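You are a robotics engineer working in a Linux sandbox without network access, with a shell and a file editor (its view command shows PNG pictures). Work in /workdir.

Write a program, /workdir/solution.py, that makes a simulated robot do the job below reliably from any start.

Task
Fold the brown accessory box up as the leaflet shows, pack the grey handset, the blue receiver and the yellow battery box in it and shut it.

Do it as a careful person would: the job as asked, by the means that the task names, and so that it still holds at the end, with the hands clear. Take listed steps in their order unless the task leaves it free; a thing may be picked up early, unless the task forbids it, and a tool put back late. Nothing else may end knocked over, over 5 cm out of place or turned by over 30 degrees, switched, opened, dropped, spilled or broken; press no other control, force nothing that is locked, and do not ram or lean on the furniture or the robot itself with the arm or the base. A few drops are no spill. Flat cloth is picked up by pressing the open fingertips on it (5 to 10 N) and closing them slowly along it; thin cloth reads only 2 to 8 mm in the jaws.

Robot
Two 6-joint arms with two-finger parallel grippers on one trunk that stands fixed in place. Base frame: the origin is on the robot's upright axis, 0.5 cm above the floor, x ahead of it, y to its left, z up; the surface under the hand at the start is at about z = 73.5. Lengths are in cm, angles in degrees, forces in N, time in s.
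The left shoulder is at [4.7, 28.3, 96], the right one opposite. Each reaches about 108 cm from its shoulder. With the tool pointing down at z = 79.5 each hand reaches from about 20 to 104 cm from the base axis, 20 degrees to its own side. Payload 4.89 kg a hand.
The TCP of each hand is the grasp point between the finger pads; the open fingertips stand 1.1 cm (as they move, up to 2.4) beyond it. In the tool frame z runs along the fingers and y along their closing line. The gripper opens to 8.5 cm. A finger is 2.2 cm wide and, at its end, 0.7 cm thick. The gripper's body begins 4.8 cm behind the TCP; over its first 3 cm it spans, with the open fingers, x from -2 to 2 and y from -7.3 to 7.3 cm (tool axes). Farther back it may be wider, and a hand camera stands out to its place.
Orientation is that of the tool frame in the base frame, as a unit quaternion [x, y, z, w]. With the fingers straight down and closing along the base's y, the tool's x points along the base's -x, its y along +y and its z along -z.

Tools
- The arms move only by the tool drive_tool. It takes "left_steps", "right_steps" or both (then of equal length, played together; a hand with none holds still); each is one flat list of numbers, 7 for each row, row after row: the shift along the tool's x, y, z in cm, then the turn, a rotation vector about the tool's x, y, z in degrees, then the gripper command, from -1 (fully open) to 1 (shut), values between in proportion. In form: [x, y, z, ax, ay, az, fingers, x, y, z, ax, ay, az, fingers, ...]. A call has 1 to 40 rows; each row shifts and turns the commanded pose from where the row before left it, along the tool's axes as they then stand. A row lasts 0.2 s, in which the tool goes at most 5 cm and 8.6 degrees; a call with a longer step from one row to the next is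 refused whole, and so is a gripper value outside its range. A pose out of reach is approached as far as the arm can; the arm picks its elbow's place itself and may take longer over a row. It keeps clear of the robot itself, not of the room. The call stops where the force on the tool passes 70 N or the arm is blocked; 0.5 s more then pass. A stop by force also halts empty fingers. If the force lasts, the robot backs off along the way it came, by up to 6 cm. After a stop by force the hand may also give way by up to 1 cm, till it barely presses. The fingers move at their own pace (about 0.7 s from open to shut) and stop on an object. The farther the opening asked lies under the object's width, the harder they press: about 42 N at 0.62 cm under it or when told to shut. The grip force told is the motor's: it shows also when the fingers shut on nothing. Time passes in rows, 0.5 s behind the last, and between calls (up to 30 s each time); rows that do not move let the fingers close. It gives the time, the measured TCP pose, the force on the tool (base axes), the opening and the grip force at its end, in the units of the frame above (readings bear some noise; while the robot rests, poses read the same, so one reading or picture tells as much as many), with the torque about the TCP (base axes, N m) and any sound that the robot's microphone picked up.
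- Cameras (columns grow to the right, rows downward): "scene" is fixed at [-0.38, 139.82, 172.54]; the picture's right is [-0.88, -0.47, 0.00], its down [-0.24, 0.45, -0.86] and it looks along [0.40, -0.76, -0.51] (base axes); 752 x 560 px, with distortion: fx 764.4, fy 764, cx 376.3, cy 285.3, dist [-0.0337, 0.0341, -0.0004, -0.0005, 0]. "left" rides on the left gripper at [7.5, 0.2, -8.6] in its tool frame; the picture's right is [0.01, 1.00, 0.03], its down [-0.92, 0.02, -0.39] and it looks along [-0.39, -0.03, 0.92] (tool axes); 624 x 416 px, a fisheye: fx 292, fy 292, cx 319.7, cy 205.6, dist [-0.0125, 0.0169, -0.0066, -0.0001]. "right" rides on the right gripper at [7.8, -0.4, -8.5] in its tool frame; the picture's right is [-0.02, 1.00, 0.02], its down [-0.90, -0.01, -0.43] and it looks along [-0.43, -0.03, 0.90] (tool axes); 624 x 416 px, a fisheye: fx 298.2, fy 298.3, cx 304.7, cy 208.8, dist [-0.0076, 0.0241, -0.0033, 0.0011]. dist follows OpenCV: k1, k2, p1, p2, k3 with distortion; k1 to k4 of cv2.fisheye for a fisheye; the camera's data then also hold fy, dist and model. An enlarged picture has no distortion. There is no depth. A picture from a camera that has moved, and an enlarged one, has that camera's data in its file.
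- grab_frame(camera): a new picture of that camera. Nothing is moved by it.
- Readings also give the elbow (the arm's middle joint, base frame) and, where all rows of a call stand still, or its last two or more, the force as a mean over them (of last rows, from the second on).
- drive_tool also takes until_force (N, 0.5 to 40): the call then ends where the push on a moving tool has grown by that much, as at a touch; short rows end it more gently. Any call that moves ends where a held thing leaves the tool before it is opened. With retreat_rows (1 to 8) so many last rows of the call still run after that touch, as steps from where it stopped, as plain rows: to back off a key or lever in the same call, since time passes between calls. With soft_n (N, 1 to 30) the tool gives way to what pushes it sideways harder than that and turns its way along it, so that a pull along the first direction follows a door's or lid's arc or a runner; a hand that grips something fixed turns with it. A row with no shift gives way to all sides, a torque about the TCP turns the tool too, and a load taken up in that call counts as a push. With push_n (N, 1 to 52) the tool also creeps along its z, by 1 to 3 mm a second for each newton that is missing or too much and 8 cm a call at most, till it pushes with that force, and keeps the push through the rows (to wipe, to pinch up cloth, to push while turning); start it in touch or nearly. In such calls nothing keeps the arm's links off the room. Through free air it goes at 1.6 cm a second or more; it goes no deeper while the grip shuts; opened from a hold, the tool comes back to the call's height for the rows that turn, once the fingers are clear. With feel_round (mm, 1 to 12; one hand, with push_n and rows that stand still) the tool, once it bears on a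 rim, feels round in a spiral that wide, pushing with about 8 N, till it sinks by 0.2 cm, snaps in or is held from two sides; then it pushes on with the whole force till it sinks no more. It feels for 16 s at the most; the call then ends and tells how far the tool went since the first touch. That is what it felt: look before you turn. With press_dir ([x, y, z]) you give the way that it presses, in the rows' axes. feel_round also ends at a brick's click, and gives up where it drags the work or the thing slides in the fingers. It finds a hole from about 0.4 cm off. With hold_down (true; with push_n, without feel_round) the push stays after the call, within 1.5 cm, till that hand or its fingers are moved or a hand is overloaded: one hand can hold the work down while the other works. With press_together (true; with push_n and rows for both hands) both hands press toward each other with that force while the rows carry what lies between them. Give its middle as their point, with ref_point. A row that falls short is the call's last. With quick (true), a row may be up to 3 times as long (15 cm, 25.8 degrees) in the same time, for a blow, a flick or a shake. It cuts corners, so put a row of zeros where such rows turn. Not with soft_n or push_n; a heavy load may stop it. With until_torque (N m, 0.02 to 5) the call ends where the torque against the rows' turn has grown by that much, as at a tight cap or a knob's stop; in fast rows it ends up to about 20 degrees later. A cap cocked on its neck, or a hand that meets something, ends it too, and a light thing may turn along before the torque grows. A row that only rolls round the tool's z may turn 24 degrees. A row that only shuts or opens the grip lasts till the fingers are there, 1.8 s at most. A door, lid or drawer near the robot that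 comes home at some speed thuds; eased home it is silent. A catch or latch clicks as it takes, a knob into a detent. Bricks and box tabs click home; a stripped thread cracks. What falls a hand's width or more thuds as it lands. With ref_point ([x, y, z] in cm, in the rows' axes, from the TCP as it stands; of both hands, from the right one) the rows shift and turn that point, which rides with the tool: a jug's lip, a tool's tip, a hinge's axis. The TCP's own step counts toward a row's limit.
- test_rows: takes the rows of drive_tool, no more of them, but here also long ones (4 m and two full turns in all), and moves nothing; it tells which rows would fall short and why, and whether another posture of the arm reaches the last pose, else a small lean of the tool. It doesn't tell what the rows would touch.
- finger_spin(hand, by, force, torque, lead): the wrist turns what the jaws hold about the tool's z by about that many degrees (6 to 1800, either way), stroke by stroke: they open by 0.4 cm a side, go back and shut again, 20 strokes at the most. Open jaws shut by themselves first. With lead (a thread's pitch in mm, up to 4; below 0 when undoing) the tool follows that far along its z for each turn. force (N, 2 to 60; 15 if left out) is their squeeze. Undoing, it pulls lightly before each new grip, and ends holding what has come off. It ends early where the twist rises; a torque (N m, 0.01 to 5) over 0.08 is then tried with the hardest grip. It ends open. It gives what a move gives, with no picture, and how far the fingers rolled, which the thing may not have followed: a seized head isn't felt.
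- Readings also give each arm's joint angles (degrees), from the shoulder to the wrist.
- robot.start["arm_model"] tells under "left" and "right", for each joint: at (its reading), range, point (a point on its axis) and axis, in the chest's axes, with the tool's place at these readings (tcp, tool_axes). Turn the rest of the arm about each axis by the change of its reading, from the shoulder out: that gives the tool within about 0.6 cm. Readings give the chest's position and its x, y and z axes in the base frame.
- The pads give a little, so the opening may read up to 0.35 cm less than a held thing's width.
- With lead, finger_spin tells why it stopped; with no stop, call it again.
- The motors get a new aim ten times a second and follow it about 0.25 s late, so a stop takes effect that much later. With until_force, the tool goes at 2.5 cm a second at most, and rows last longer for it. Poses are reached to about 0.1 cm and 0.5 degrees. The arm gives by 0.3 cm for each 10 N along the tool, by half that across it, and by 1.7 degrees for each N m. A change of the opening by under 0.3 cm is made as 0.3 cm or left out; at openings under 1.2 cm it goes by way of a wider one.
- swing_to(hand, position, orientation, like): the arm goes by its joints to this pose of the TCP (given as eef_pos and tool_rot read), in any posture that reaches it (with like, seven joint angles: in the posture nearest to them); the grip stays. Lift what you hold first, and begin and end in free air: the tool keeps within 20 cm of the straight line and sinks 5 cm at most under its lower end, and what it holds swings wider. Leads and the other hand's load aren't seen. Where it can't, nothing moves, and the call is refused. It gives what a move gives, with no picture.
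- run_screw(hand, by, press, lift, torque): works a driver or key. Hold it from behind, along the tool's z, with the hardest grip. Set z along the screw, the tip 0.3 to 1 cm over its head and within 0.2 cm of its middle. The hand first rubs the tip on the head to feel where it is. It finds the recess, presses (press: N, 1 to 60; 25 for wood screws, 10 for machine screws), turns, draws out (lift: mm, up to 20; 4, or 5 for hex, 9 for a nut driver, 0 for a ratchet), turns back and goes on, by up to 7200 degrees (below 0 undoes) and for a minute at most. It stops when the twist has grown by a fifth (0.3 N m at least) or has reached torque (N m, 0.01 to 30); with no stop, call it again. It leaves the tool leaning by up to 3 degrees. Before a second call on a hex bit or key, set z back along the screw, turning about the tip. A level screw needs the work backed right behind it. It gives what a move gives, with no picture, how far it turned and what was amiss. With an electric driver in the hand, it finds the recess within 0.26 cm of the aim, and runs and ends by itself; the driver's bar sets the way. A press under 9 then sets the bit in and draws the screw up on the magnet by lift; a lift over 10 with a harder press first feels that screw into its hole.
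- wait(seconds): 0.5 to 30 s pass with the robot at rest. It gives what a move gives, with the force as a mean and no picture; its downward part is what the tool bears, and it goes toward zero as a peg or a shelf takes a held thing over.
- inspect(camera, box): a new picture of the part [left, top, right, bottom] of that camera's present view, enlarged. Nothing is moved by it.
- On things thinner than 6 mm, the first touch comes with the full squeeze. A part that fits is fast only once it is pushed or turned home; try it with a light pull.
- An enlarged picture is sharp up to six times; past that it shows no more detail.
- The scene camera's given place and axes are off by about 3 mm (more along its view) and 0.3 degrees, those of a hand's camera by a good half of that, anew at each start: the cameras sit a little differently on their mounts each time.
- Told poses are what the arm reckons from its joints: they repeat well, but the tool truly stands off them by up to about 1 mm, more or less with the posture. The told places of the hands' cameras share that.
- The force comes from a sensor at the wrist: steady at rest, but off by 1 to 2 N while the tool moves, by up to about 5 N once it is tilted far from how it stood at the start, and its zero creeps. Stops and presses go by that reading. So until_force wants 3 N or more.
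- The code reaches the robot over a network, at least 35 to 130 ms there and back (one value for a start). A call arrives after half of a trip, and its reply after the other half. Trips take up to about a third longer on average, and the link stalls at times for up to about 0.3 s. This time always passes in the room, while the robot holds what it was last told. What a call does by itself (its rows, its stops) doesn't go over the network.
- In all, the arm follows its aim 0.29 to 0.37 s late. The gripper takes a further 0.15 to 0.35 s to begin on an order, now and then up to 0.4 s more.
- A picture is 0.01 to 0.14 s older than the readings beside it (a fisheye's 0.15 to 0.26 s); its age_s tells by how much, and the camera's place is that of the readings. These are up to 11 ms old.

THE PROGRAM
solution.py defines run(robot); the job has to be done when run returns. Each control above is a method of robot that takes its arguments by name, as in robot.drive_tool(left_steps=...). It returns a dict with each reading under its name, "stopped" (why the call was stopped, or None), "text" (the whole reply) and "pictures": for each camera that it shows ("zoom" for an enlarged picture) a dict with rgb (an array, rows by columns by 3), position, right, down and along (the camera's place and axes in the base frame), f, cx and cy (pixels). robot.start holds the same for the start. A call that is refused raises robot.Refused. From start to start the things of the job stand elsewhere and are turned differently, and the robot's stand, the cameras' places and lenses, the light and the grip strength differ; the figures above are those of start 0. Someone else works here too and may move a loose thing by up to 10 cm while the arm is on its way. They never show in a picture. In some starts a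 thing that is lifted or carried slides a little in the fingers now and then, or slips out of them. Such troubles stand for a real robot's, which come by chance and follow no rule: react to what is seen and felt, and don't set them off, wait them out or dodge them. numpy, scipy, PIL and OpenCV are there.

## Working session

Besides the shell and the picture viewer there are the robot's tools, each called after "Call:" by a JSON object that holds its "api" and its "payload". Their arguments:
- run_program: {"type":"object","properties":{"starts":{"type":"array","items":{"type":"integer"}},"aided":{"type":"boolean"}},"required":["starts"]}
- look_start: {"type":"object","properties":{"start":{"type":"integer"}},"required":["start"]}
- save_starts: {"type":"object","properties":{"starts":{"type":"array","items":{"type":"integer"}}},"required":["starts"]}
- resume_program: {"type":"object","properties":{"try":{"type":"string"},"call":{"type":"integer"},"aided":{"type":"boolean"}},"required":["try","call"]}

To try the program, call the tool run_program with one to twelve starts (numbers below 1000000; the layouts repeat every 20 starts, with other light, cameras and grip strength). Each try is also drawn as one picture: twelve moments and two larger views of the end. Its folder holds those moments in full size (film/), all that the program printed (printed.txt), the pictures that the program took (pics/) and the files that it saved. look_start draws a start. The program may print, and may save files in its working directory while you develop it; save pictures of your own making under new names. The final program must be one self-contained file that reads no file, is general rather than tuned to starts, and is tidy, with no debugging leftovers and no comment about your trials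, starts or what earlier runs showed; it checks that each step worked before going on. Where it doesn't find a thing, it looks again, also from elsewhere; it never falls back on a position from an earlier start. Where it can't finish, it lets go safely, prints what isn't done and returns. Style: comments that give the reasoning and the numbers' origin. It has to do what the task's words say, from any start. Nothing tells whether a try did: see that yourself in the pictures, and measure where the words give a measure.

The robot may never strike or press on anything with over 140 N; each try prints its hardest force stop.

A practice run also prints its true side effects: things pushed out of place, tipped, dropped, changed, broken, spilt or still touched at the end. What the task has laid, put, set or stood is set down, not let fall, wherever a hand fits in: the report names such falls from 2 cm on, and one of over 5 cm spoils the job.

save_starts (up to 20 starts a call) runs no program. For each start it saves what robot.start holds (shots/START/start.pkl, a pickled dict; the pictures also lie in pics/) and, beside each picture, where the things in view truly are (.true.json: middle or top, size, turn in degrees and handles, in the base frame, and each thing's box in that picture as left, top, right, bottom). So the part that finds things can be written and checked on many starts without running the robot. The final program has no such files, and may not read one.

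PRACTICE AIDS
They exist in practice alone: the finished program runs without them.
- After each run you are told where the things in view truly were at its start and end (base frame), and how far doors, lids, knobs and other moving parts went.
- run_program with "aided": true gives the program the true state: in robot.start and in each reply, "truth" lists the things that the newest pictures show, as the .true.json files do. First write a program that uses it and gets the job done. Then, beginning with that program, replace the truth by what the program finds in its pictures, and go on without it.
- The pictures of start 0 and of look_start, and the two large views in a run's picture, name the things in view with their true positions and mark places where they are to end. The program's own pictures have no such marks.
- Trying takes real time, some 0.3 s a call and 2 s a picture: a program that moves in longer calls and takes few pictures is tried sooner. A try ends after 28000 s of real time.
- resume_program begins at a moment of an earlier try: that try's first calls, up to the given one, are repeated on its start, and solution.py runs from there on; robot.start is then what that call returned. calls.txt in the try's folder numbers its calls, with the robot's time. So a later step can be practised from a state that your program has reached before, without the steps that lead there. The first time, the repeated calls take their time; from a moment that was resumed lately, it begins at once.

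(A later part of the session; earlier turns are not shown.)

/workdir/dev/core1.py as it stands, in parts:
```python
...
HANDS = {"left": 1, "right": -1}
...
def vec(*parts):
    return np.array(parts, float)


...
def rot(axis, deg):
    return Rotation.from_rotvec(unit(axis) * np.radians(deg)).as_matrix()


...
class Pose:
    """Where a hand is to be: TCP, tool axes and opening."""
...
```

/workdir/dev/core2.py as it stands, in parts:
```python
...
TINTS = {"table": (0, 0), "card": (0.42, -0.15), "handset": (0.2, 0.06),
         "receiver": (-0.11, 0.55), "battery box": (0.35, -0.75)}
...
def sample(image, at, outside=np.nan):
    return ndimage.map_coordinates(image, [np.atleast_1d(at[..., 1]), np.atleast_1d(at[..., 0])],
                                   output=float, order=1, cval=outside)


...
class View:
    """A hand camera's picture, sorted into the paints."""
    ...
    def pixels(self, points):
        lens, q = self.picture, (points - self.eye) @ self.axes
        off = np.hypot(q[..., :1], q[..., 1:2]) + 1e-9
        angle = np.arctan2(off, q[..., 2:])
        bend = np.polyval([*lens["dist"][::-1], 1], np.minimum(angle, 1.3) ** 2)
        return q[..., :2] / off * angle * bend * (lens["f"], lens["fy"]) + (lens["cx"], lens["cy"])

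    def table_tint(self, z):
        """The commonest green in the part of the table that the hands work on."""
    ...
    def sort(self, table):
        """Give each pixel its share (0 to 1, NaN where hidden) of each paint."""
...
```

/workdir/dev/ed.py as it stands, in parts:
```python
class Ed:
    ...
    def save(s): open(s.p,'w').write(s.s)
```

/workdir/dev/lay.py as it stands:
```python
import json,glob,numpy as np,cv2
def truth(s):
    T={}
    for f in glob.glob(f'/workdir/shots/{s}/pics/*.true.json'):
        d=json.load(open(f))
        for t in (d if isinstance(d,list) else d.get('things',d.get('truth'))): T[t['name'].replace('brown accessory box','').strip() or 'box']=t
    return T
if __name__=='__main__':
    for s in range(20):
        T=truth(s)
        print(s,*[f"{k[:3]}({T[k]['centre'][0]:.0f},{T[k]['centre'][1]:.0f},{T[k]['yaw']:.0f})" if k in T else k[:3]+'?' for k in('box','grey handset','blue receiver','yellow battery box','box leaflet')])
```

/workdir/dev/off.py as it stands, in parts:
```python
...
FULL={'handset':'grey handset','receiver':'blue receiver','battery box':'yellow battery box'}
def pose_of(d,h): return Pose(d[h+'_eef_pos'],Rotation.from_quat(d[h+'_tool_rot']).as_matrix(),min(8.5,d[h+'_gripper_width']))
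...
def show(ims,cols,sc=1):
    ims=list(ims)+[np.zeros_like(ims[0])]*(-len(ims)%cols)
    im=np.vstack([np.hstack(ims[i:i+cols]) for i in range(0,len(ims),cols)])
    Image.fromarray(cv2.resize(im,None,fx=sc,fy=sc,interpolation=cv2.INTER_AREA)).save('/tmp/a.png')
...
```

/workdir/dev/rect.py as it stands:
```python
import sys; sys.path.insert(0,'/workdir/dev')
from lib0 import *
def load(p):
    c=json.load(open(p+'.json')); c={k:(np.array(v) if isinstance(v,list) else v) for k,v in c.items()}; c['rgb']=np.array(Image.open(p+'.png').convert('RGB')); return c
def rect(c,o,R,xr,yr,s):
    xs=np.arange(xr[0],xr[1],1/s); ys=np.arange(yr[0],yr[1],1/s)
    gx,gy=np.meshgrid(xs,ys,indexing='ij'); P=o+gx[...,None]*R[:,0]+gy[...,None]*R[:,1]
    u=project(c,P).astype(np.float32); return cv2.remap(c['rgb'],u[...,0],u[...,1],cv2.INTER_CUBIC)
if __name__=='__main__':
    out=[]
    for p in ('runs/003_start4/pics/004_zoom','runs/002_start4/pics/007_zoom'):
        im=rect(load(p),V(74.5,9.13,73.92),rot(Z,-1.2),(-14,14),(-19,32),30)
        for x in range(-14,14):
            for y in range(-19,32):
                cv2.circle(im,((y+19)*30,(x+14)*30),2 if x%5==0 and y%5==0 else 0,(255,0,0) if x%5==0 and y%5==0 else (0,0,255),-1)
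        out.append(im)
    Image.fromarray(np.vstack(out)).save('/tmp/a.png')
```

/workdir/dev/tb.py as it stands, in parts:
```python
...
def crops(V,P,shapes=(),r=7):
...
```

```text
truly, at the start (base frame, cm): brown accessory box middle [72.9, -0.5, 74.4], turned -6.0 degrees; grey handset middle [77.3, -34.2, 75.2], turned 153.0 degrees; brown accessory box inside top [72.9, -0.4, 74.5], turned -6.0 degrees; blue receiver middle [63.0, -35.9, 75.5], turned -40.0 degrees; yellow battery box middle [67.3, 46.1, 75.0], turned -159.0 degrees; brown accessory box inner wall middle [71.3, -15.4, 74.4], turned to 0.0 degrees (shut 90.0, open 0.0); brown accessory box wall top middle [71.6, -13.1, 74.4], turned to 0.0 degrees (shut 90.0, open 0.0); brown accessory box front wall middle [71.8, -10.7, 74.4], turned to -0.0 degrees (shut 90.0, open 0.0); brown accessory box left front ear middle [61.2, -9.7, 74.4], turned to -0.0 degrees (shut 90.0, open 0.0); brown accessory box right front ear middle [82.4, -12.0, 74.4], turned to -0.0 degrees (shut 90.0, open 0.0); brown accessory box left back ear middle [63.3, 10.7, 74.4], turned to 0.0 degrees (shut 90.0, open 0.0); brown accessory box left lid wing middle [65.3, 20.6, 74.4], turned to 0.0 degrees (shut 90.0, open 0.0); brown accessory box left side middle [62.2, 0.6, 74.4], turned to 0.0 degrees (shut 90.0, open 0.0); brown accessory box back wall middle [74.0, 9.6, 74.4], turned to -0.0 degrees (shut 90.0, open 0.0); brown accessory box lid middle [75.0, 19.3, 74.4], turned to 0.0 degrees (shut 90.0, open 0.0); brown accessory box right side middle [83.5, -1.7, 74.4], turned to 0.0 degrees (shut 90.0, open 0.0)
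truly, at the end (base frame, cm): brown accessory box middle [62.6, -4.6, 74.4], turned 0.0 degrees; brown accessory box inside top [62.6, -4.4, 74.5], turned 0.0 degrees; brown accessory box wall top middle [62.6, -12.4, 78.5], turned to 86.4 degrees (shut 90.0, open 0.0); brown accessory box front wall middle [62.6, -12.8, 76.4], turned to 89.3 degrees (shut 90.0, open 0.0); brown accessory box lid flap middle [62.6, -11.6, 77.2], turned to 87.0 degrees (shut 90.0, open 0.0); brown accessory box left side middle [53.9, -4.6, 76.4], turned to 88.9 degrees (shut 90.0, open 0.0); brown accessory box left lid wing middle [54.4, -4.2, 77.1], turned to 89.9 degrees (shut 90.0, open 0.0); brown accessory box lid middle [62.6, -3.8, 78.6], turned to 92.1 degrees (shut 90.0, open 0.0); brown accessory box back wall middle [62.5, 3.7, 76.4], turned to 86.8 degrees (shut 90.0, open 0.0); brown accessory box right side middle [71.3, -4.5, 76.4], turned to 88.9 degrees (shut 90.0, open 0.0)
truly, parts that move: brown accessory box inner wall turns from 90 (shut) to 0 (open) degrees: 0 at the start, 0 to 129.2 on the way, 92.6 at the end; brown accessory box wall top turns from 90 (shut) to 0 (open) degrees: 0 at the start, 0 to 88.3 on the way, 86.4 at the end; brown accessory box front wall turns from 90 (shut) to 0 (open) degrees: -0 at the start, -0.1 to 90.7 on the way, 89.3 at the end; brown accessory box left front ear turns from 90 (shut) to 0 (open) degrees: -0 at the start, -66.3 to 150.6 on the way, 89.5 at the end; brown accessory box right front ear turns from 90 (shut) to 0 (open) degrees: -0 at the start, -69.5 to 146.5 on the way, 89.5 at the end; brown accessory box left back ear turns from 90 (shut) to 0 (open) degrees: 0 at the start, -66.3 to 151 on the way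, 89.2 at the end; brown accessory box left lid wing turns from 90 (shut) to 0 (open) degrees: 0 at the start, 0 to 158.5 on the way, 89.9 at the end; brown accessory box left side turns from 90 (shut) to 0 (open) degrees: 0 at the start, 0 to 156.9 on the way, 88.9 at the end
The box is folded, packed and shut.

start 61: the program ran to its end; ended at 504 s after 301 calls; force stops 0; side effects: none; picture: runs/043_start61/film.png
truly, at the start (base frame, cm): brown accessory box middle [65.7, -0.3, 74.6], turned -138.0 degrees; grey handset middle [83.3, -35.0, 75.4], turned -15.0 degrees; brown accessory box inside top [65.8, -0.4, 74.7], turned -138.0 degrees; blue receiver middle [58.9, -35.5, 75.7], turned -57.0 degrees; yellow battery box middle [93.1, 17.4, 75.2], turned -13.0 degrees; brown accessory box inner wall middle [55.6, 10.8, 74.6], turned to 0.0 degrees (shut 90.0, open 0.0); brown accessory box wall top middle [57.2, 9.1, 74.6], turned to 0.0 degrees (shut 90.0, open 0.0); brown accessory box front wall middle [58.8, 7.3, 74.6], turned to -0.0 degrees (shut 90.0, open 0.0); brown accessory box left front ear middle [66.7, 14.6, 74.6], turned to -0.0 degrees (shut 90.0, open 0.0); brown accessory box right lid wing middle [71.9, -21.8, 74.6], turned to 0.0 degrees (shut 90.0, open 0.0); brown accessory box right front ear middle [50.8, 0.3, 74.6], turned to -0.0 degrees (shut 90.0, open 0.0); brown accessory box right back ear middle [64.5, -15.0, 74.6], turned to 0.0 degrees (shut 90.0, open 0.0); brown accessory box lid flap middle [85.2, -22.0, 74.6], turned to 0.0 degrees (shut 90.0, open 0.0); brown accessory box left side middle [73.6, 6.9, 74.6], turned to 0.0 degrees (shut 90.0, open 0.0); brown accessory box lid middle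 [79.0, -15.1, 74.6], turned to 0.0 degrees (shut 90.0, open 0.0); brown accessory box right side middle [57.7, -7.5, 74.6], turned to 0.0 degrees (shut 90.0, open 0.0)
truly, at the end (base frame, cm): brown accessory box middle [66.2, 6.9, 74.6], turned 180.0 degrees; brown accessory box inside top [66.2, 6.7, 74.7], turned 180.0 degrees; brown accessory box wall top middle [66.2, 14.7, 78.7], turned to 89.6 degrees (shut 90.0, open 0.0); brown accessory box front wall middle [66.2, 15.1, 76.6], turned to 89.2 degrees (shut 90.0, open 0.0); brown accessory box lid flap middle [66.2, 13.9, 77.7], turned to 87.8 degrees (shut 90.0, open 0.0); brown accessory box inner wall middle [66.2, 14.4, 76.7], turned to 89.5 degrees (shut 90.0, open 0.0); brown accessory box right lid wing middle [58.0, 6.5, 77.5], turned to 90.0 degrees (shut 90.0, open 0.0); brown accessory box right side middle [57.5, 6.9, 76.6], turned to 89.2 degrees (shut 90.0, open 0.0); brown accessory box lid middle [66.2, 6.2, 79.0], turned to 90.9 degrees (shut 90.0, open 0.0); brown accessory box left lid wing middle [74.4, 6.4, 77.5], turned to 89.6 degrees (shut 90.0, open 0.0); brown accessory box left side middle [74.8, 6.8, 76.6], turned to 89.2 degrees (shut 90.0, open 0.0); brown accessory box right back ear middle [59.8, -0.9, 76.6], turned to 89.2 degrees (shut 90.0, open 0.0); brown accessory box back wall middle [66.1, -1.4, 76.6], turned to 86.7 degrees (shut 90.0, open 0.0)
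truly, parts that move: brown accessory box inner wall turns from 90 (shut) to 0 (open) degrees: 0 at the start, 0 to 131.3 on the way, 89.5 at the end; brown accessory box wall top turns from 90 (shut) to 0 (open) degrees: 0 at the start, -0.1 to 91.5 on the way, 89.6 at the end; brown accessory box front wall turns from 90 (shut) to 0 (open) degrees: -0 at the start, -0.1 to 90.7 on the way, 89.2 at the end; brown accessory box left front ear turns from 90 (shut) to 0 (open) degrees: -0 at the start, -68.7 to 149.6 on the way, 89.5 at the end; brown accessory box right lid wing turns from 90 (shut) to 0 (open) degrees: 0 at the start, 0 to 158 on the way, 90 at the end; brown accessory box right front ear turns from 90 (shut) to 0 (open) degrees: -0 at the start, -68.5 to 148.1 on the way, 89.5 at the end; brown accessory box right back ear turns from 90 (shut) to 0 (open) degrees: 0 at the start, -68.5 to 150.1 on the way, 89.2 at the end; brown accessory box lid flap turns from 90 (shut) to 0 (open) degrees: 0 at the start, 0 to 105.6 on the way, 87.8 at the end
The box is folded, packed and shut.

start 62: the program ran to its end; ended at 506 s after 316 calls; force stops 0; side effects: none; picture: runs/043_start62/film.png
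truly, at the start (base frame, cm): brown accessory box middle [67.9, -1.8, 73.7], turned -1.0 degrees; grey handset middle [86.2, -33.2, 74.5], turned 24.0 degrees; brown accessory box inside top [67.9, -1.7, 73.9], turned -1.0 degrees; blue receiver middle [60.2, -25.2, 74.8], turned -13.0 degrees; yellow battery box middle [63.7, 38.2, 74.4], turned 167.0 degrees; brown accessory box left lid wing middle [58.6, 18.6, 73.7], turned to 0.0 degrees (shut 90.0, open 0.0); brown accessory box left back ear middle [57.4, 8.5, 73.7], turned to 0.0 degrees (shut 90.0, open 0.0); brown accessory box lid middle [68.3, 18.1, 73.7], turned to 0.0 degrees (shut 90.0, open 0.0); brown accessory box back wall middle [68.1, 8.4, 73.7], turned to -0.0 degrees (shut 90.0, open 0.0); brown accessory box inner wall middle [67.6, -16.8, 73.7], turned to 0.0 degrees (shut 90.0, open 0.0); brown accessory box left side middle [57.2, -1.6, 73.7], turned to 0.0 degrees (shut 90.0, open 0.0); brown accessory box left front ear middle [57.0, -12.0, 73.7], turned to -0.0 degrees (shut 90.0, open 0.0); brown accessory box lid flap middle [68.5, 27.3, 73.7], turned to 0.0 degrees (shut 90.0, open 0.0); brown accessory box wall top middle [67.7, -14.4, 73.7], turned to 0.0 degrees (shut 90.0, open 0.0); brown accessory box front wall middle [67.7, -12.1, 73.7], turned to -0.0 degrees (shut 90.0, open 0.0); brown accessory box right lid wing middle [78.1, 18.2, 73.7], turned to 0.0 degrees (shut 90.0, open 0.0)
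truly, at the end (base frame, cm): brown accessory box middle [66.0, -4.7, 73.7], turned -1.0 degrees; blue receiver middle [64.2, -7.1, 75.1], turned -92.0 degrees; brown accessory box wall top middle [65.9, -12.5, 77.8], turned to 88.7 degrees (shut 90.0, open 0.0); brown accessory box front wall middle [65.9, -12.8, 75.8], turned to 89.2 degrees (shut 90.0, open 0.0); brown accessory box lid flap middle [65.9, -11.7, 77.0], turned to 88.1 degrees (shut 90.0, open 0.0); brown accessory box left lid wing middle [57.8, -4.1, 76.7], turned to 89.6 degrees (shut 90.0, open 0.0); brown accessory box left side middle [57.4, -4.4, 75.8], turned to 89.1 degrees (shut 90.0, open 0.0); brown accessory box lid middle [66.1, -3.9, 78.2], turned to 90.3 degrees (shut 90.0, open 0.0); brown accessory box back wall middle [66.2, 3.6, 75.8], turned to 86.6 degrees (shut 90.0, open 0.0); brown accessory box right side middle [74.7, -4.9, 75.8], turned to 88.9 degrees (shut 90.0, open 0.0)
truly, parts that move: brown accessory box left lid wing turns from 90 (shut) to 0 (open) degrees: 0 at the start, 0 to 155.2 on the way, 89.6 at the end; brown accessory box left back ear turns from 90 (shut) to 0 (open) degrees: 0 at the start, -61.1 to 149.1 on the way, 89.2 at the end; brown accessory box lid turns from 90 (shut) to 0 (open) degrees: 0 at the start, -0.8 to 90.3 on the way, 90.3 at the end; brown accessory box back wall turns from 90 (shut) to 0 (open) degrees: -0 at the start, -0.2 to 90.6 on the way, 86.6 at the end; brown accessory box inner wall turns from 90 (shut) to 0 (open) degrees: 0 at the start, 0 to 125.9 on the way, 90.3 at the end; brown accessory box left side turns from 90 (shut) to 0 (open) degrees: 0 at the start, 0 to 155.3 on the way, 89.1 at the end; brown accessory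 box left front ear turns from 90 (shut) to 0 (open) degrees: -0 at the start, -61.1 to 148.5 on the way, 89.5 at the end; brown accessory box lid flap turns from 90 (shut) to 0 (open) degrees: 0 at the start, 0 to 110.8 on the way, 88.1 at the end
The box is folded, packed and shut.
```

```bash
cd /workdir && cp solution.py dev/final_043.txt; ls runs/043_start53/pics | grep png | tail -16; tail -30 runs/043_start53/calls.txt | cut -c1-160; rm -f /tmp/a.png; python3 - <<'E'
import glob,numpy as np
from PIL import Image
P=sorted(glob.glob('/workdir/runs/043_start53/pics/*.png'))[-15:]
P=P[:5]+P[5:6]
ims=[np.array(Image.open(p).convert('RGB')) for p in P]
Image.fromarray(np.vstack([np.hstack(ims[i:i+2]) for i in (0,2,4)])).save('/tmp/a.png'); print(P)
E
```

```text
314_left.png
321_left.png
324_left.png
325_right.png
328_left.png
329_right.png
332_left.png
333_right.png
336_left.png
337_right.png
341_left.png
342_right.png
345_left.png
346_right.png
349_left.png
350_right.png
281 463.4 s wait
282 463.6 s grab_frame
283 463.7 s grab_frame
284 466.2 s drive_tool
285 467.3 s wait
286 467.4 s grab_frame
287 467.5 s grab_frame
288 471.2 s drive_tool
289 472.3 s wait
290 472.4 s grab_frame
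291 472.6 s grab_frame
292 476.5 s drive_tool
293 477.6 s wait
294 477.8 s grab_frame
295 477.9 s grab_frame
296 480.4 s drive_tool
297 481.4 s wait
298 481.6 s grab_frame
299 481.7 s grab_frame
300 485.2 s drive_tool
301 486.3 s wait
302 486.4 s grab_frame
303 486.5 s grab_frame
304 491.4 s drive_tool
305 492.4 s wait
306 492.5 s grab_frame
307 492.7 s grab_frame
308 495.8 s drive_tool
309 496.7 s drive_tool
310 499.1 s drive_tool
['/workdir/runs/043_start53/pics/321_left.png', '/workdir/runs/043_start53/pics/324_left.png', '/workdir/runs/043_start53/pics/325_right.png', '/workdir/runs/043_start53/pics/328_left.png', '/workdir/runs/043_start53/pics/329_right.png', '/workdir/runs/043_start53/pics/332_left.png']
```

View /tmp/a.png

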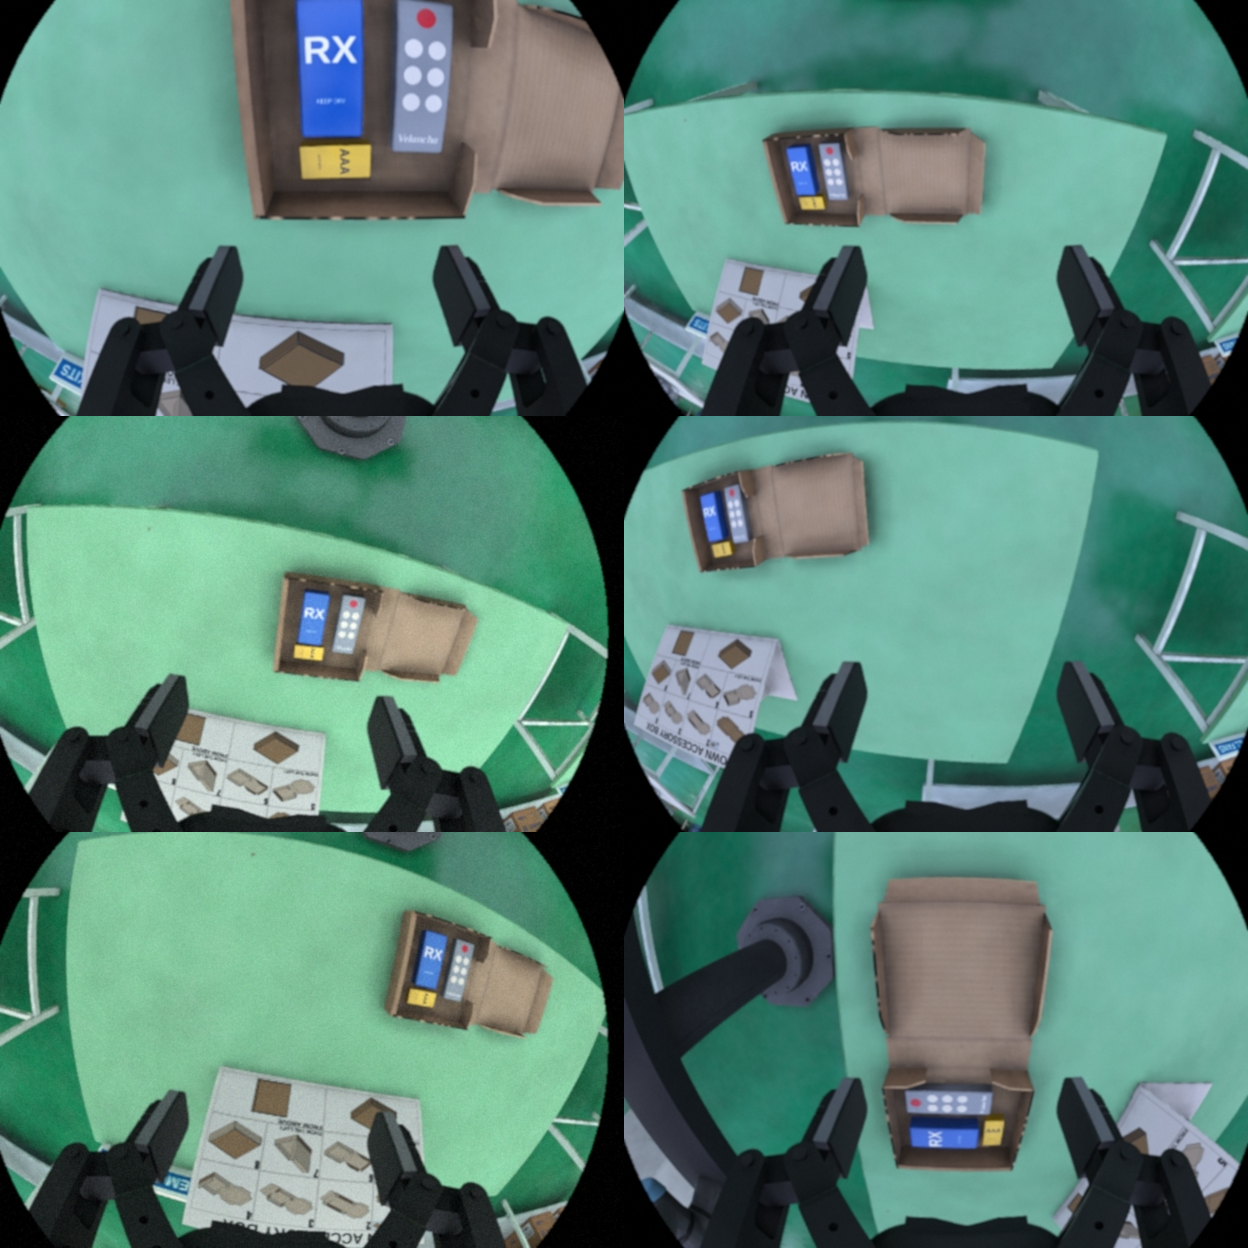

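```bash
cd /workdir && cat runs/043_start53/pics/324_left.json; echo; cat dev/col.py | head -40; cat > dev/t16.py <<'E'
from off import *
def pose_from(pic,h):
    # approximate tool pose from the camera's data
    C={'left':([7.5,.2,-8.6],[[.01,1,.03],[-.92,.02,-.39],[-.39,-.03,.92]]),'right':([7.8,-.4,-8.5],[[-.02,1,.02],[-.9,-.01,-.43],[-.43,-.03,.9]])}[h]
    R=np.column_stack([pic[k] for k in('right','down','along')])@np.array(C[1]); return Pose(pic['position']-R@C[0],R,8.5)
def views(run,sel):
    P=[p[:-4] for p in sorted(glob.glob(f'/workdir/runs/{run}/pics/*.png')) if p.endswith(('left.png','right.png')) and not os.path.basename(p).startswith('000')]
    def mk(p): h=p.split('_')[-1]; pic=load(p); return h,View(pic,pose_from(pic,h),np.zeros(6))
    T={h:v.table_tint(73.5) for h,v in map(mk,P[:2])}
    out=[]
    for h,v in map(mk,P[sel]): v.t=T[h]; out.append(v.sort(T[h]))
    return out,T
if __name__=='__main__':
    V,T=views('043_start53',slice(-15,-9)); print(T)
    from tb import crops
    P=vec(72.9,-11.9,76.3)
    for v in V:
        at=v.pixels(P+np.array([[x,y,0] for x in(-.6,0,.6) for y in(-2,-1,0,1,2)]))
        print(np.median([sample(v.tint[...,i],at) for i in(0,1)],1)-v.t,np.median([sample(v.picture['rgb'][...,i],at) for i in range(3)],1),np.nanmean(sample(v.share['battery box'],at)))
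    show(crops(V,P),10)
E
rm -f /tmp/a.png; python3 dev/t16.py
```

```text
{"position": [48.14, 15.75, 120.64], "right": [0.0369, 0.9977, -0.0569], "down": [0.865, -0.0034, 0.5018], "along": [0.5005, -0.0678, -0.8631], "f": 289.2, "cx": 312.2, "cy": 204.6, "fy": 289.3, "dist": [0.013, 0.0015, -0.0034, 0.0006], "model": "fisheye", "age_s": 0.187}
import sys; sys.path.insert(0,'/workdir/dev')
from rect import *
from lay import truth
ax=[np.full((640,560,3),255,np.uint8) for _ in(0,1)]
def px(v): return int(330+v[0]*200),int(180-v[1]*200)
for a in ax:
    for g in np.arange(-2.5,2,.5): cv2.line(a,px((g,-3)),px((g,3)),(200,200,200) if g else(0,0,0)); cv2.line(a,px((-3,g)),px((3,g)),(200,200,200) if g else(0,0,0))
C=dict(g=(0,160,0),brown=(150,80,20),gray=(90,90,90),b=(0,0,255),y=(220,190,0)); S={k:[] for k in C}
for s in range(40):
    T=truth(s); b=T['box']; z=b['foot_top_z'][0]
    for cam in('left','right'):
        c=load(f'shots/{s}/pics/000_{cam}'); im=cv2.GaussianBlur(c['rgb'].astype(np.float32),(0,0),.7)
        def samp(t,P):
            P=V(*t['centre'][:2],z)+np.array(P)@rot(Z,t['yaw']).T; u=project(c,P).round().astype(int)
            ok=(u[:,0]>30)&(u[:,0]<594)&(u[:,1]>5)&(u[:,1]<265)
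            if ok.sum()<max(3,len(P)*.3): return None
            v=np.log(im[u[ok,1],u[ok,0]]+4); return np.median(np.c_[v[:,0]-v[:,1],v[:,2]-v[:,1]],0)
        r={}
        r['g']=samp(b,[(x,y,0) for x in(-14,14) for y in range(-12,26,2)]+[(x,y,0) for y in(-18.5,32) for x in range(-12,12,2)])
        r['brown']=samp(b,[(x,y,0) for x in(-5,0,5) for y in range(-6,26,2)])
        for k,n in(('gray','grey handset'),('b','blue receiver'),('y','yellow battery box')):
            if n in T: w,l,h=T[n]['size']; r[k]=samp(T[n],[(x*w,y*l,h) for x in(-.35,0,.35) for y in np.linspace(-.4,.4,7)])
        for k,v in r.items():
            if v is not None:
                cv2.circle(ax[0],px(v),2,C[k],-1)
                if r['g'] is not None: cv2.circle(ax[1],px(v-r['g']),2,C[k],-1); S[k].append([*v,*(v-r['g'])])
Image.fromarray(np.hstack(ax)).save('/tmp/a.png')
for k,v in S.items(): print(k,len(v),np.min(v,0),np.median(v,0),np.max(v,0))
{'left': array([-0.44, -0.09]), 'right': array([-0.4 , -0.22])}
[ 0.56 -0.56] [215.33 189.19  96.19] 0.972716611618101
[ 0.55 -0.49] [206.83 184.8  100.22] 0.6914400496579598
[ 0.52 -0.45] [238.8  209.35 104.85] 0.3833287561423816
[ 0.55 -0.43] [202.34 179.6  103.87] 0.26540196683944034
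[ 0.52 -0.45] [213.3  189.59  99.09] 0.37289570187622867
[ 0.55 -0.49] [199.34 178.93 100.25] 0.5885081654089236
```

View /tmp/a.png

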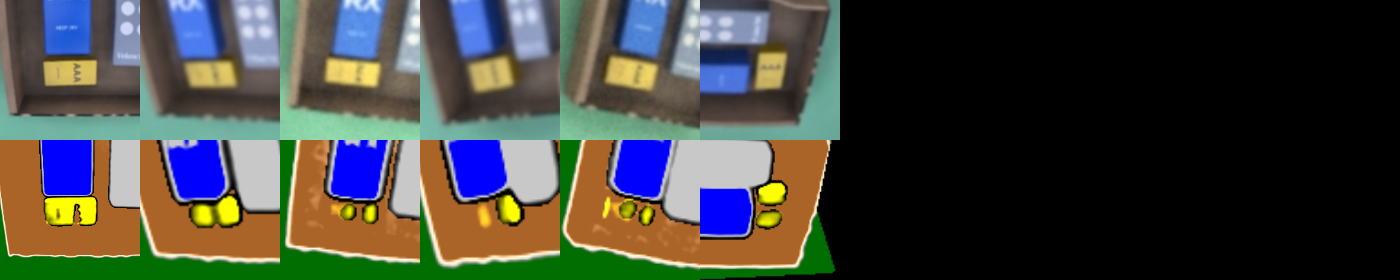

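Call:
{"api": "save_starts", "payload": {"starts": [1000,1001,1002,1003,1004,1005,1006,1007,1008,1009,1010,1011,1012,1013,1014,1015,1016,1017,1018,1019]}}

```text
shots/1000: start.pkl, pics/000_scene.true.json, pics/000_right.true.json, pics/000_left.true.json
shots/1001: start.pkl, pics/000_scene.true.json, pics/000_right.true.json, pics/000_left.true.json
shots/1002: start.pkl, pics/000_scene.true.json, pics/000_right.true.json, pics/000_left.true.json
shots/1003: start.pkl, pics/000_scene.true.json, pics/000_right.true.json, pics/000_left.true.json
shots/1004: start.pkl, pics/000_scene.true.json, pics/000_right.true.json, pics/000_left.true.json
shots/1005: start.pkl, pics/000_scene.true.json, pics/000_right.true.json, pics/000_left.true.json
shots/1006: start.pkl, pics/000_scene.true.json, pics/000_right.true.json, pics/000_left.true.json
shots/1007: start.pkl, pics/000_scene.true.json, pics/000_right.true.json, pics/000_left.true.json
shots/1008: start.pkl, pics/000_scene.true.json, pics/000_right.true.json, pics/000_left.true.json
shots/1009: start.pkl, pics/000_scene.true.json, pics/000_right.true.json, pics/000_left.true.json
shots/1010: start.pkl, pics/000_scene.true.json, pics/000_right.true.json, pics/000_left.true.json
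shots/1011: start.pkl, pics/000_scene.true.json, pics/000_right.true.json, pics/000_left.true.json
shots/1012: start.pkl, pics/000_scene.true.json, pics/000_right.true.json, pics/000_left.true.json
shots/1013: start.pkl, pics/000_scene.true.json, pics/000_right.true.json, pics/000_left.true.json
shots/1014: start.pkl, pics/000_scene.true.json, pics/000_right.true.json, pics/000_left.true.json
shots/1015: start.pkl, pics/000_scene.true.json, pics/000_right.true.json, pics/000_left.true.json
shots/1016: start.pkl, pics/000_scene.true.json, pics/000_right.true.json, pics/000_left.true.json
shots/1017: start.pkl, pics/000_scene.true.json, pics/000_right.true.json, pics/000_left.true.json
shots/1018: start.pkl, pics/000_scene.true.json, pics/000_right.true.json, pics/000_left.true.json
shots/1019: start.pkl, pics/000_scene.true.json, pics/000_right.true.json, pics/000_left.true.json
```

Call:
{"api": "save_starts", "payload": {"starts": [1020,1021,1022,1023,1024,1025,1026,1027,1028,1029,1030,1031,1032,1033,1034,1035,1036,1037,1038,1039]}}

```text
shots/1020: start.pkl, pics/000_scene.true.json, pics/000_right.true.json, pics/000_left.true.json
shots/1021: start.pkl, pics/000_scene.true.json, pics/000_right.true.json, pics/000_left.true.json
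shots/1022: start.pkl, pics/000_scene.true.json, pics/000_right.true.json, pics/000_left.true.json
shots/1023: start.pkl, pics/000_scene.true.json, pics/000_right.true.json, pics/000_left.true.json
shots/1024: start.pkl, pics/000_scene.true.json, pics/000_right.true.json, pics/000_left.true.json
shots/1025: start.pkl, pics/000_scene.true.json, pics/000_right.true.json, pics/000_left.true.json
shots/1026: start.pkl, pics/000_scene.true.json, pics/000_right.true.json, pics/000_left.true.json
shots/1027: start.pkl, pics/000_scene.true.json, pics/000_right.true.json, pics/000_left.true.json
shots/1028: start.pkl, pics/000_scene.true.json, pics/000_right.true.json, pics/000_left.true.json
shots/1029: start.pkl, pics/000_scene.true.json, pics/000_right.true.json, pics/000_left.true.json
shots/1030: start.pkl, pics/000_scene.true.json, pics/000_right.true.json, pics/000_left.true.json
shots/1031: start.pkl, pics/000_scene.true.json, pics/000_right.true.json, pics/000_left.true.json
shots/1032: start.pkl, pics/000_scene.true.json, pics/000_right.true.json, pics/000_left.true.json
shots/1033: start.pkl, pics/000_scene.true.json, pics/000_right.true.json, pics/000_left.true.json
shots/1034: start.pkl, pics/000_scene.true.json, pics/000_right.true.json, pics/000_left.true.json
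shots/1035: start.pkl, pics/000_scene.true.json, pics/000_right.true.json, pics/000_left.true.json
shots/1036: start.pkl, pics/000_scene.true.json, pics/000_right.true.json, pics/000_left.true.json
shots/1037: start.pkl, pics/000_scene.true.json, pics/000_right.true.json, pics/000_left.true.json
shots/1038: start.pkl, pics/000_scene.true.json, pics/000_right.true.json, pics/000_left.true.json
shots/1039: start.pkl, pics/000_scene.true.json, pics/000_right.true.json, pics/000_left.true.json
```

Call:
{"api": "save_starts", "payload": {"starts": [1040,1041,1042,1043,1044,1045,1046,1047,1048,1049,1050,1051,1052,1053,1054,1055,1056,1057,1058,1059]}}

```text
shots/1040: start.pkl, pics/000_scene.true.json, pics/000_right.true.json, pics/000_left.true.json
shots/1041: start.pkl, pics/000_scene.true.json, pics/000_right.true.json, pics/000_left.true.json
shots/1042: start.pkl, pics/000_scene.true.json, pics/000_right.true.json, pics/000_left.true.json
shots/1043: start.pkl, pics/000_scene.true.json, pics/000_right.true.json, pics/000_left.true.json
shots/1044: start.pkl, pics/000_scene.true.json, pics/000_right.true.json, pics/000_left.true.json
shots/1045: start.pkl, pics/000_scene.true.json, pics/000_right.true.json, pics/000_left.true.json
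shots/1046: start.pkl, pics/000_scene.true.json, pics/000_right.true.json, pics/000_left.true.json
shots/1047: start.pkl, pics/000_scene.true.json, pics/000_right.true.json, pics/000_left.true.json
shots/1048: start.pkl, pics/000_scene.true.json, pics/000_right.true.json, pics/000_left.true.json
shots/1049: start.pkl, pics/000_scene.true.json, pics/000_right.true.json, pics/000_left.true.json
shots/1050: start.pkl, pics/000_scene.true.json, pics/000_right.true.json, pics/000_left.true.json
shots/1051: start.pkl, pics/000_scene.true.json, pics/000_right.true.json, pics/000_left.true.json
shots/1052: start.pkl, pics/000_scene.true.json, pics/000_right.true.json, pics/000_left.true.json
shots/1053: start.pkl, pics/000_scene.true.json, pics/000_right.true.json, pics/000_left.true.json
shots/1054: start.pkl, pics/000_scene.true.json, pics/000_right.true.json, pics/000_left.true.json
shots/1055: start.pkl, pics/000_scene.true.json, pics/000_right.true.json, pics/000_left.true.json
shots/1056: start.pkl, pics/000_scene.true.json, pics/000_right.true.json, pics/000_left.true.json
shots/1057: start.pkl, pics/000_scene.true.json, pics/000_right.true.json, pics/000_left.true.json
shots/1058: start.pkl, pics/000_scene.true.json, pics/000_right.true.json, pics/000_left.true.json
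shots/1059: start.pkl, pics/000_scene.true.json, pics/000_right.true.json, pics/000_left.true.json
```

Call:
{"api": "save_starts", "payload": {"starts": [1060,1061,1062,1063,1064,1065,1066,1067,1068,1069,1070,1071,1072,1073,1074,1075,1076,1077,1078,1079]}}

```text
shots/1060: start.pkl, pics/000_scene.true.json, pics/000_right.true.json, pics/000_left.true.json
shots/1061: start.pkl, pics/000_scene.true.json, pics/000_right.true.json, pics/000_left.true.json
shots/1062: start.pkl, pics/000_scene.true.json, pics/000_right.true.json, pics/000_left.true.json
shots/1063: start.pkl, pics/000_scene.true.json, pics/000_right.true.json, pics/000_left.true.json
shots/1064: start.pkl, pics/000_scene.true.json, pics/000_right.true.json, pics/000_left.true.json
shots/1065: start.pkl, pics/000_scene.true.json, pics/000_right.true.json, pics/000_left.true.json
shots/1066: start.pkl, pics/000_scene.true.json, pics/000_right.true.json, pics/000_left.true.json
shots/1067: start.pkl, pics/000_scene.true.json, pics/000_right.true.json, pics/000_left.true.json
shots/1068: start.pkl, pics/000_scene.true.json, pics/000_right.true.json, pics/000_left.true.json
shots/1069: start.pkl, pics/000_scene.true.json, pics/000_right.true.json, pics/000_left.true.json
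shots/1070: start.pkl, pics/000_scene.true.json, pics/000_right.true.json, pics/000_left.true.json
shots/1071: start.pkl, pics/000_scene.true.json, pics/000_right.true.json, pics/000_left.true.json
shots/1072: start.pkl, pics/000_scene.true.json, pics/000_right.true.json, pics/000_left.true.json
shots/1073: start.pkl, pics/000_scene.true.json, pics/000_right.true.json, pics/000_left.true.json
shots/1074: start.pkl, pics/000_scene.true.json, pics/000_right.true.json, pics/000_left.true.json
shots/1075: start.pkl, pics/000_scene.true.json, pics/000_right.true.json, pics/000_left.true.json
shots/1076: start.pkl, pics/000_scene.true.json, pics/000_right.true.json, pics/000_left.true.json
shots/1077: start.pkl, pics/000_scene.true.json, pics/000_right.true.json, pics/000_left.true.json
shots/1078: start.pkl, pics/000_scene.true.json, pics/000_right.true.json, pics/000_left.true.json
shots/1079: start.pkl, pics/000_scene.true.json, pics/000_right.true.json, pics/000_left.true.json
```

```bash
cd /workdir; cat > dev/t17.py <<'E'
from off import *
from multiprocessing import Pool
S=list(range(40))+list(range(1000,1080))
def one(s):
    T=truth(s); b=T['box']; z=b['foot_top_z'][0]; out=[]
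    d=pickle.load(open(f'/workdir/shots/{s}/start.pkl','rb'))
    for h in HANDS:
        v=View(d['pictures'][h],pose_of(d,h),np.zeros(6)); t0=v.table_tint(74)
        def samp(t,P):
            at=v.pixels(vec(*t['centre'][:2],z)+np.array(P)@rot(Z,t['yaw']).T); at=at[sample(v.hidden,at,1)==0]
            if len(at)<len(P)*.6: return None
            return np.median([sample(v.tint[...,i],at) for i in(0,1)],1)-t0
        r={'s':s,'h':h,'abs':t0,'card':samp(b,[(x,y,0) for x in(-5,0,5) for y in range(-6,26,2)])}
        for k,n in FULL.items():
            if n in T: w,l,hh=T[n]['size']; r[k]=samp(T[n],[(x*w,y*l,hh) for x in(-.3,0,.3) for y in np.linspace(-.4,.4,9)])
        out.append(r)
    return out
if __name__=='__main__':
    with Pool(2) as P: R=sum(P.map(one,S),[])
    pickle.dump(R,open('/tmp/tints.pkl','wb'))
    a=np.full((900,700,3),255,np.uint8); px=lambda v:(int(300+v[0]*350),int(380-v[1]*350))
    for g in np.arange(-2,2,.25): cv2.line(a,px((g,-3)),px((g,3)),(220,220,220) if g else(0,0,0)); cv2.line(a,px((-3,g)),px((3,g)),(220,220,220) if g else(0,0,0))
    C={'card':(150,80,20),'handset':(90,90,90),'receiver':(0,0,255),'battery box':(220,190,0),'abs':(0,160,0)}
    for k,c in C.items():
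        A=np.array([r[k] for r in R if r.get(k) is not None]); print(k,len(A),*np.percentile(A,[0,2,50,98,100],axis=0))
        for v in A: cv2.circle(a,px(v),2,c,-1)
        if k in TINTS: cv2.circle(a,px(TINTS[k]),6,(255,0,0),2)
    Image.fromarray(a).save('/tmp/a.png')
E
rm -f /tmp/a.png; python3 dev/t17.py
```

```text
card 238 [ 0.3 -0.3] [ 0.32 -0.25] [ 0.42 -0.14] [0.54 0.01] [0.59 0.04]
handset 199 [ 0.14 -0.02] [0.16 0.01] [0.24 0.11] [0.35 0.24] [0.41 0.28]
receiver 184 [-0.83  0.31] [-0.47  0.36] [-0.13  0.56] [0.07 0.74] [0.1 0.8]
battery box 168 [ 0.19 -2.75] [ 0.22 -1.57] [ 0.37 -0.83] [ 0.52 -0.4 ] [ 0.59 -0.31]
abs 240 [-0.51 -0.26] [-0.46 -0.2 ] [-0.31 -0.03] [-0.18  0.13] [-0.14  0.2 ]
```

View /tmp/a.png

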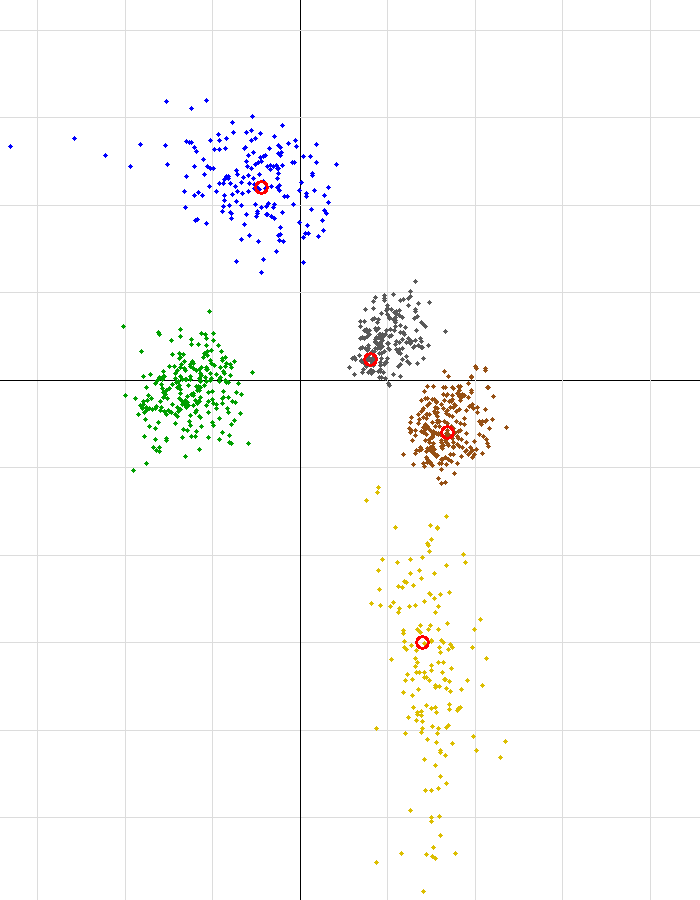

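```bash
cd /workdir && cat > dev/t18.py <<'E'
from off import *
R=pickle.load(open('/tmp/tints.pkl','rb')); R=[r for r in R if r['card'] is not None]
a=np.full((760,700,3),255,np.uint8); px=lambda v:(int(450+v[0]*400),int(400-v[1]*400))
for g in np.arange(-2,2,.25): cv2.line(a,px((g,-3)),px((g,3)),(220,220,220) if g else(0,0,0)); cv2.line(a,px((-3,g)),px((3,g)),(220,220,220) if g else(0,0,0))
C={'handset':(90,90,90),'receiver':(0,0,255),'battery box':(220,190,0),'table':(0,160,0)}
for r in R: r['table']=np.zeros(2)
for k,c in C.items():
    Q=[r for r in R if r.get(k) is not None]; A=np.array([r[k]-r['card'] for r in Q]); print(k,len(A),*np.percentile(A,[0,2,10,50,90,98,100],axis=0))
    for v in A: cv2.circle(a,px(v),2,c,-1)
    if k!='table':
        M=np.array([[*r['card'],1] for r in Q]); B=np.array([r[k] for r in Q]); w=np.linalg.lstsq(M,B,rcond=None)[0]; print('  regress',w.T,(B-M@w).std(0),B.std(0),A.std(0))
Q=sorted([r for r in R if r.get('battery box') is not None],key=lambda r:-(r['battery box']-r['card'])[1]); print([(r['s'],r['h'],(r['battery box']-r['card']).round(2)) for r in Q[:8]])
Q=sorted([r for r in R if r.get('handset') is not None],key=lambda r:norm(r['handset']-r['card'])); print([(r['s'],r['h'],(r['handset']-r['card']).round(2)) for r in Q[:5]])
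Q=sorted(R,key=lambda r:norm(r['card']-TINTS['handset'])-norm(r['card']-TINTS['card'])); print('card near handset',[(r['s'],r['h'],r['card'].round(2)) for r in Q[:5]])
Image.fromarray(a).save('/tmp/a.png')
E
rm -f /tmp/a.png; python3 dev/t18.py
```

```text
handset 197 [-0.22  0.13] [-0.21  0.18] [-0.19  0.21] [-0.17  0.25] [-0.15  0.29] [-0.13  0.31] [-0.12  0.34]
  regress [[ 0.88  0.05 -0.11]
 [ 0.18  0.76  0.14]] [0.02 0.03] [0.05 0.06] [0.02 0.03]
receiver 182 [-1.23  0.42] [-0.84  0.51] [-0.72  0.57] [-0.54  0.71] [-0.42  0.82] [-0.37  0.88] [-0.32  0.9 ]
  regress [[ 0.59  0.17 -0.36]
 [ 0.35  0.45  0.48]] [0.13 0.09] [0.13 0.1 ] [0.13 0.1 ]
battery box 166 [-0.26 -2.59] [-0.2  -1.39] [-0.11 -1.03] [-0.04 -0.68] [-0.   -0.42] [ 0.02 -0.34] [ 0.03 -0.15]
  regress [[ 0.9  -0.1  -0.02]
 [-0.65  1.69 -0.36]] [0.05 0.29] [0.07 0.31] [0.05 0.3 ]
table 238 [-0.59 -0.04] [-0.54 -0.01] [-0.5   0.04] [-0.42  0.14] [-0.35  0.22] [-0.32  0.25] [-0.3  0.3]
[(1033, 'right', array([-0.22, -0.15])), (33, 'right', array([-0.26, -0.26])), (1056, 'right', array([-0.06, -0.28])), (1073, 'right', array([-0.21, -0.33])), (1004, 'right', array([-0.13, -0.34])), (1028, 'right', array([-0.05, -0.35])), (1074, 'right', array([-0.06, -0.36])), (1047, 'left', array([-0.11, -0.37]))]
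[(1064, 'left', array([-0.15,  0.13])), (1022, 'right', array([-0.16,  0.15])), (1062, 'right', array([-0.14,  0.17])), (1062, 'left', array([-0.15,  0.18])), (1031, 'right', array([-0.12,  0.2 ]))]
card near handset [(1061, 'right', array([ 0.37, -0.02])), (1073, 'left', array([0.41, 0.02])), (1061, 'left', array([ 0.35, -0.03])), (1021, 'left', array([ 0.38, -0.02])), (1038, 'left', array([ 0.35, -0.06]))]
```

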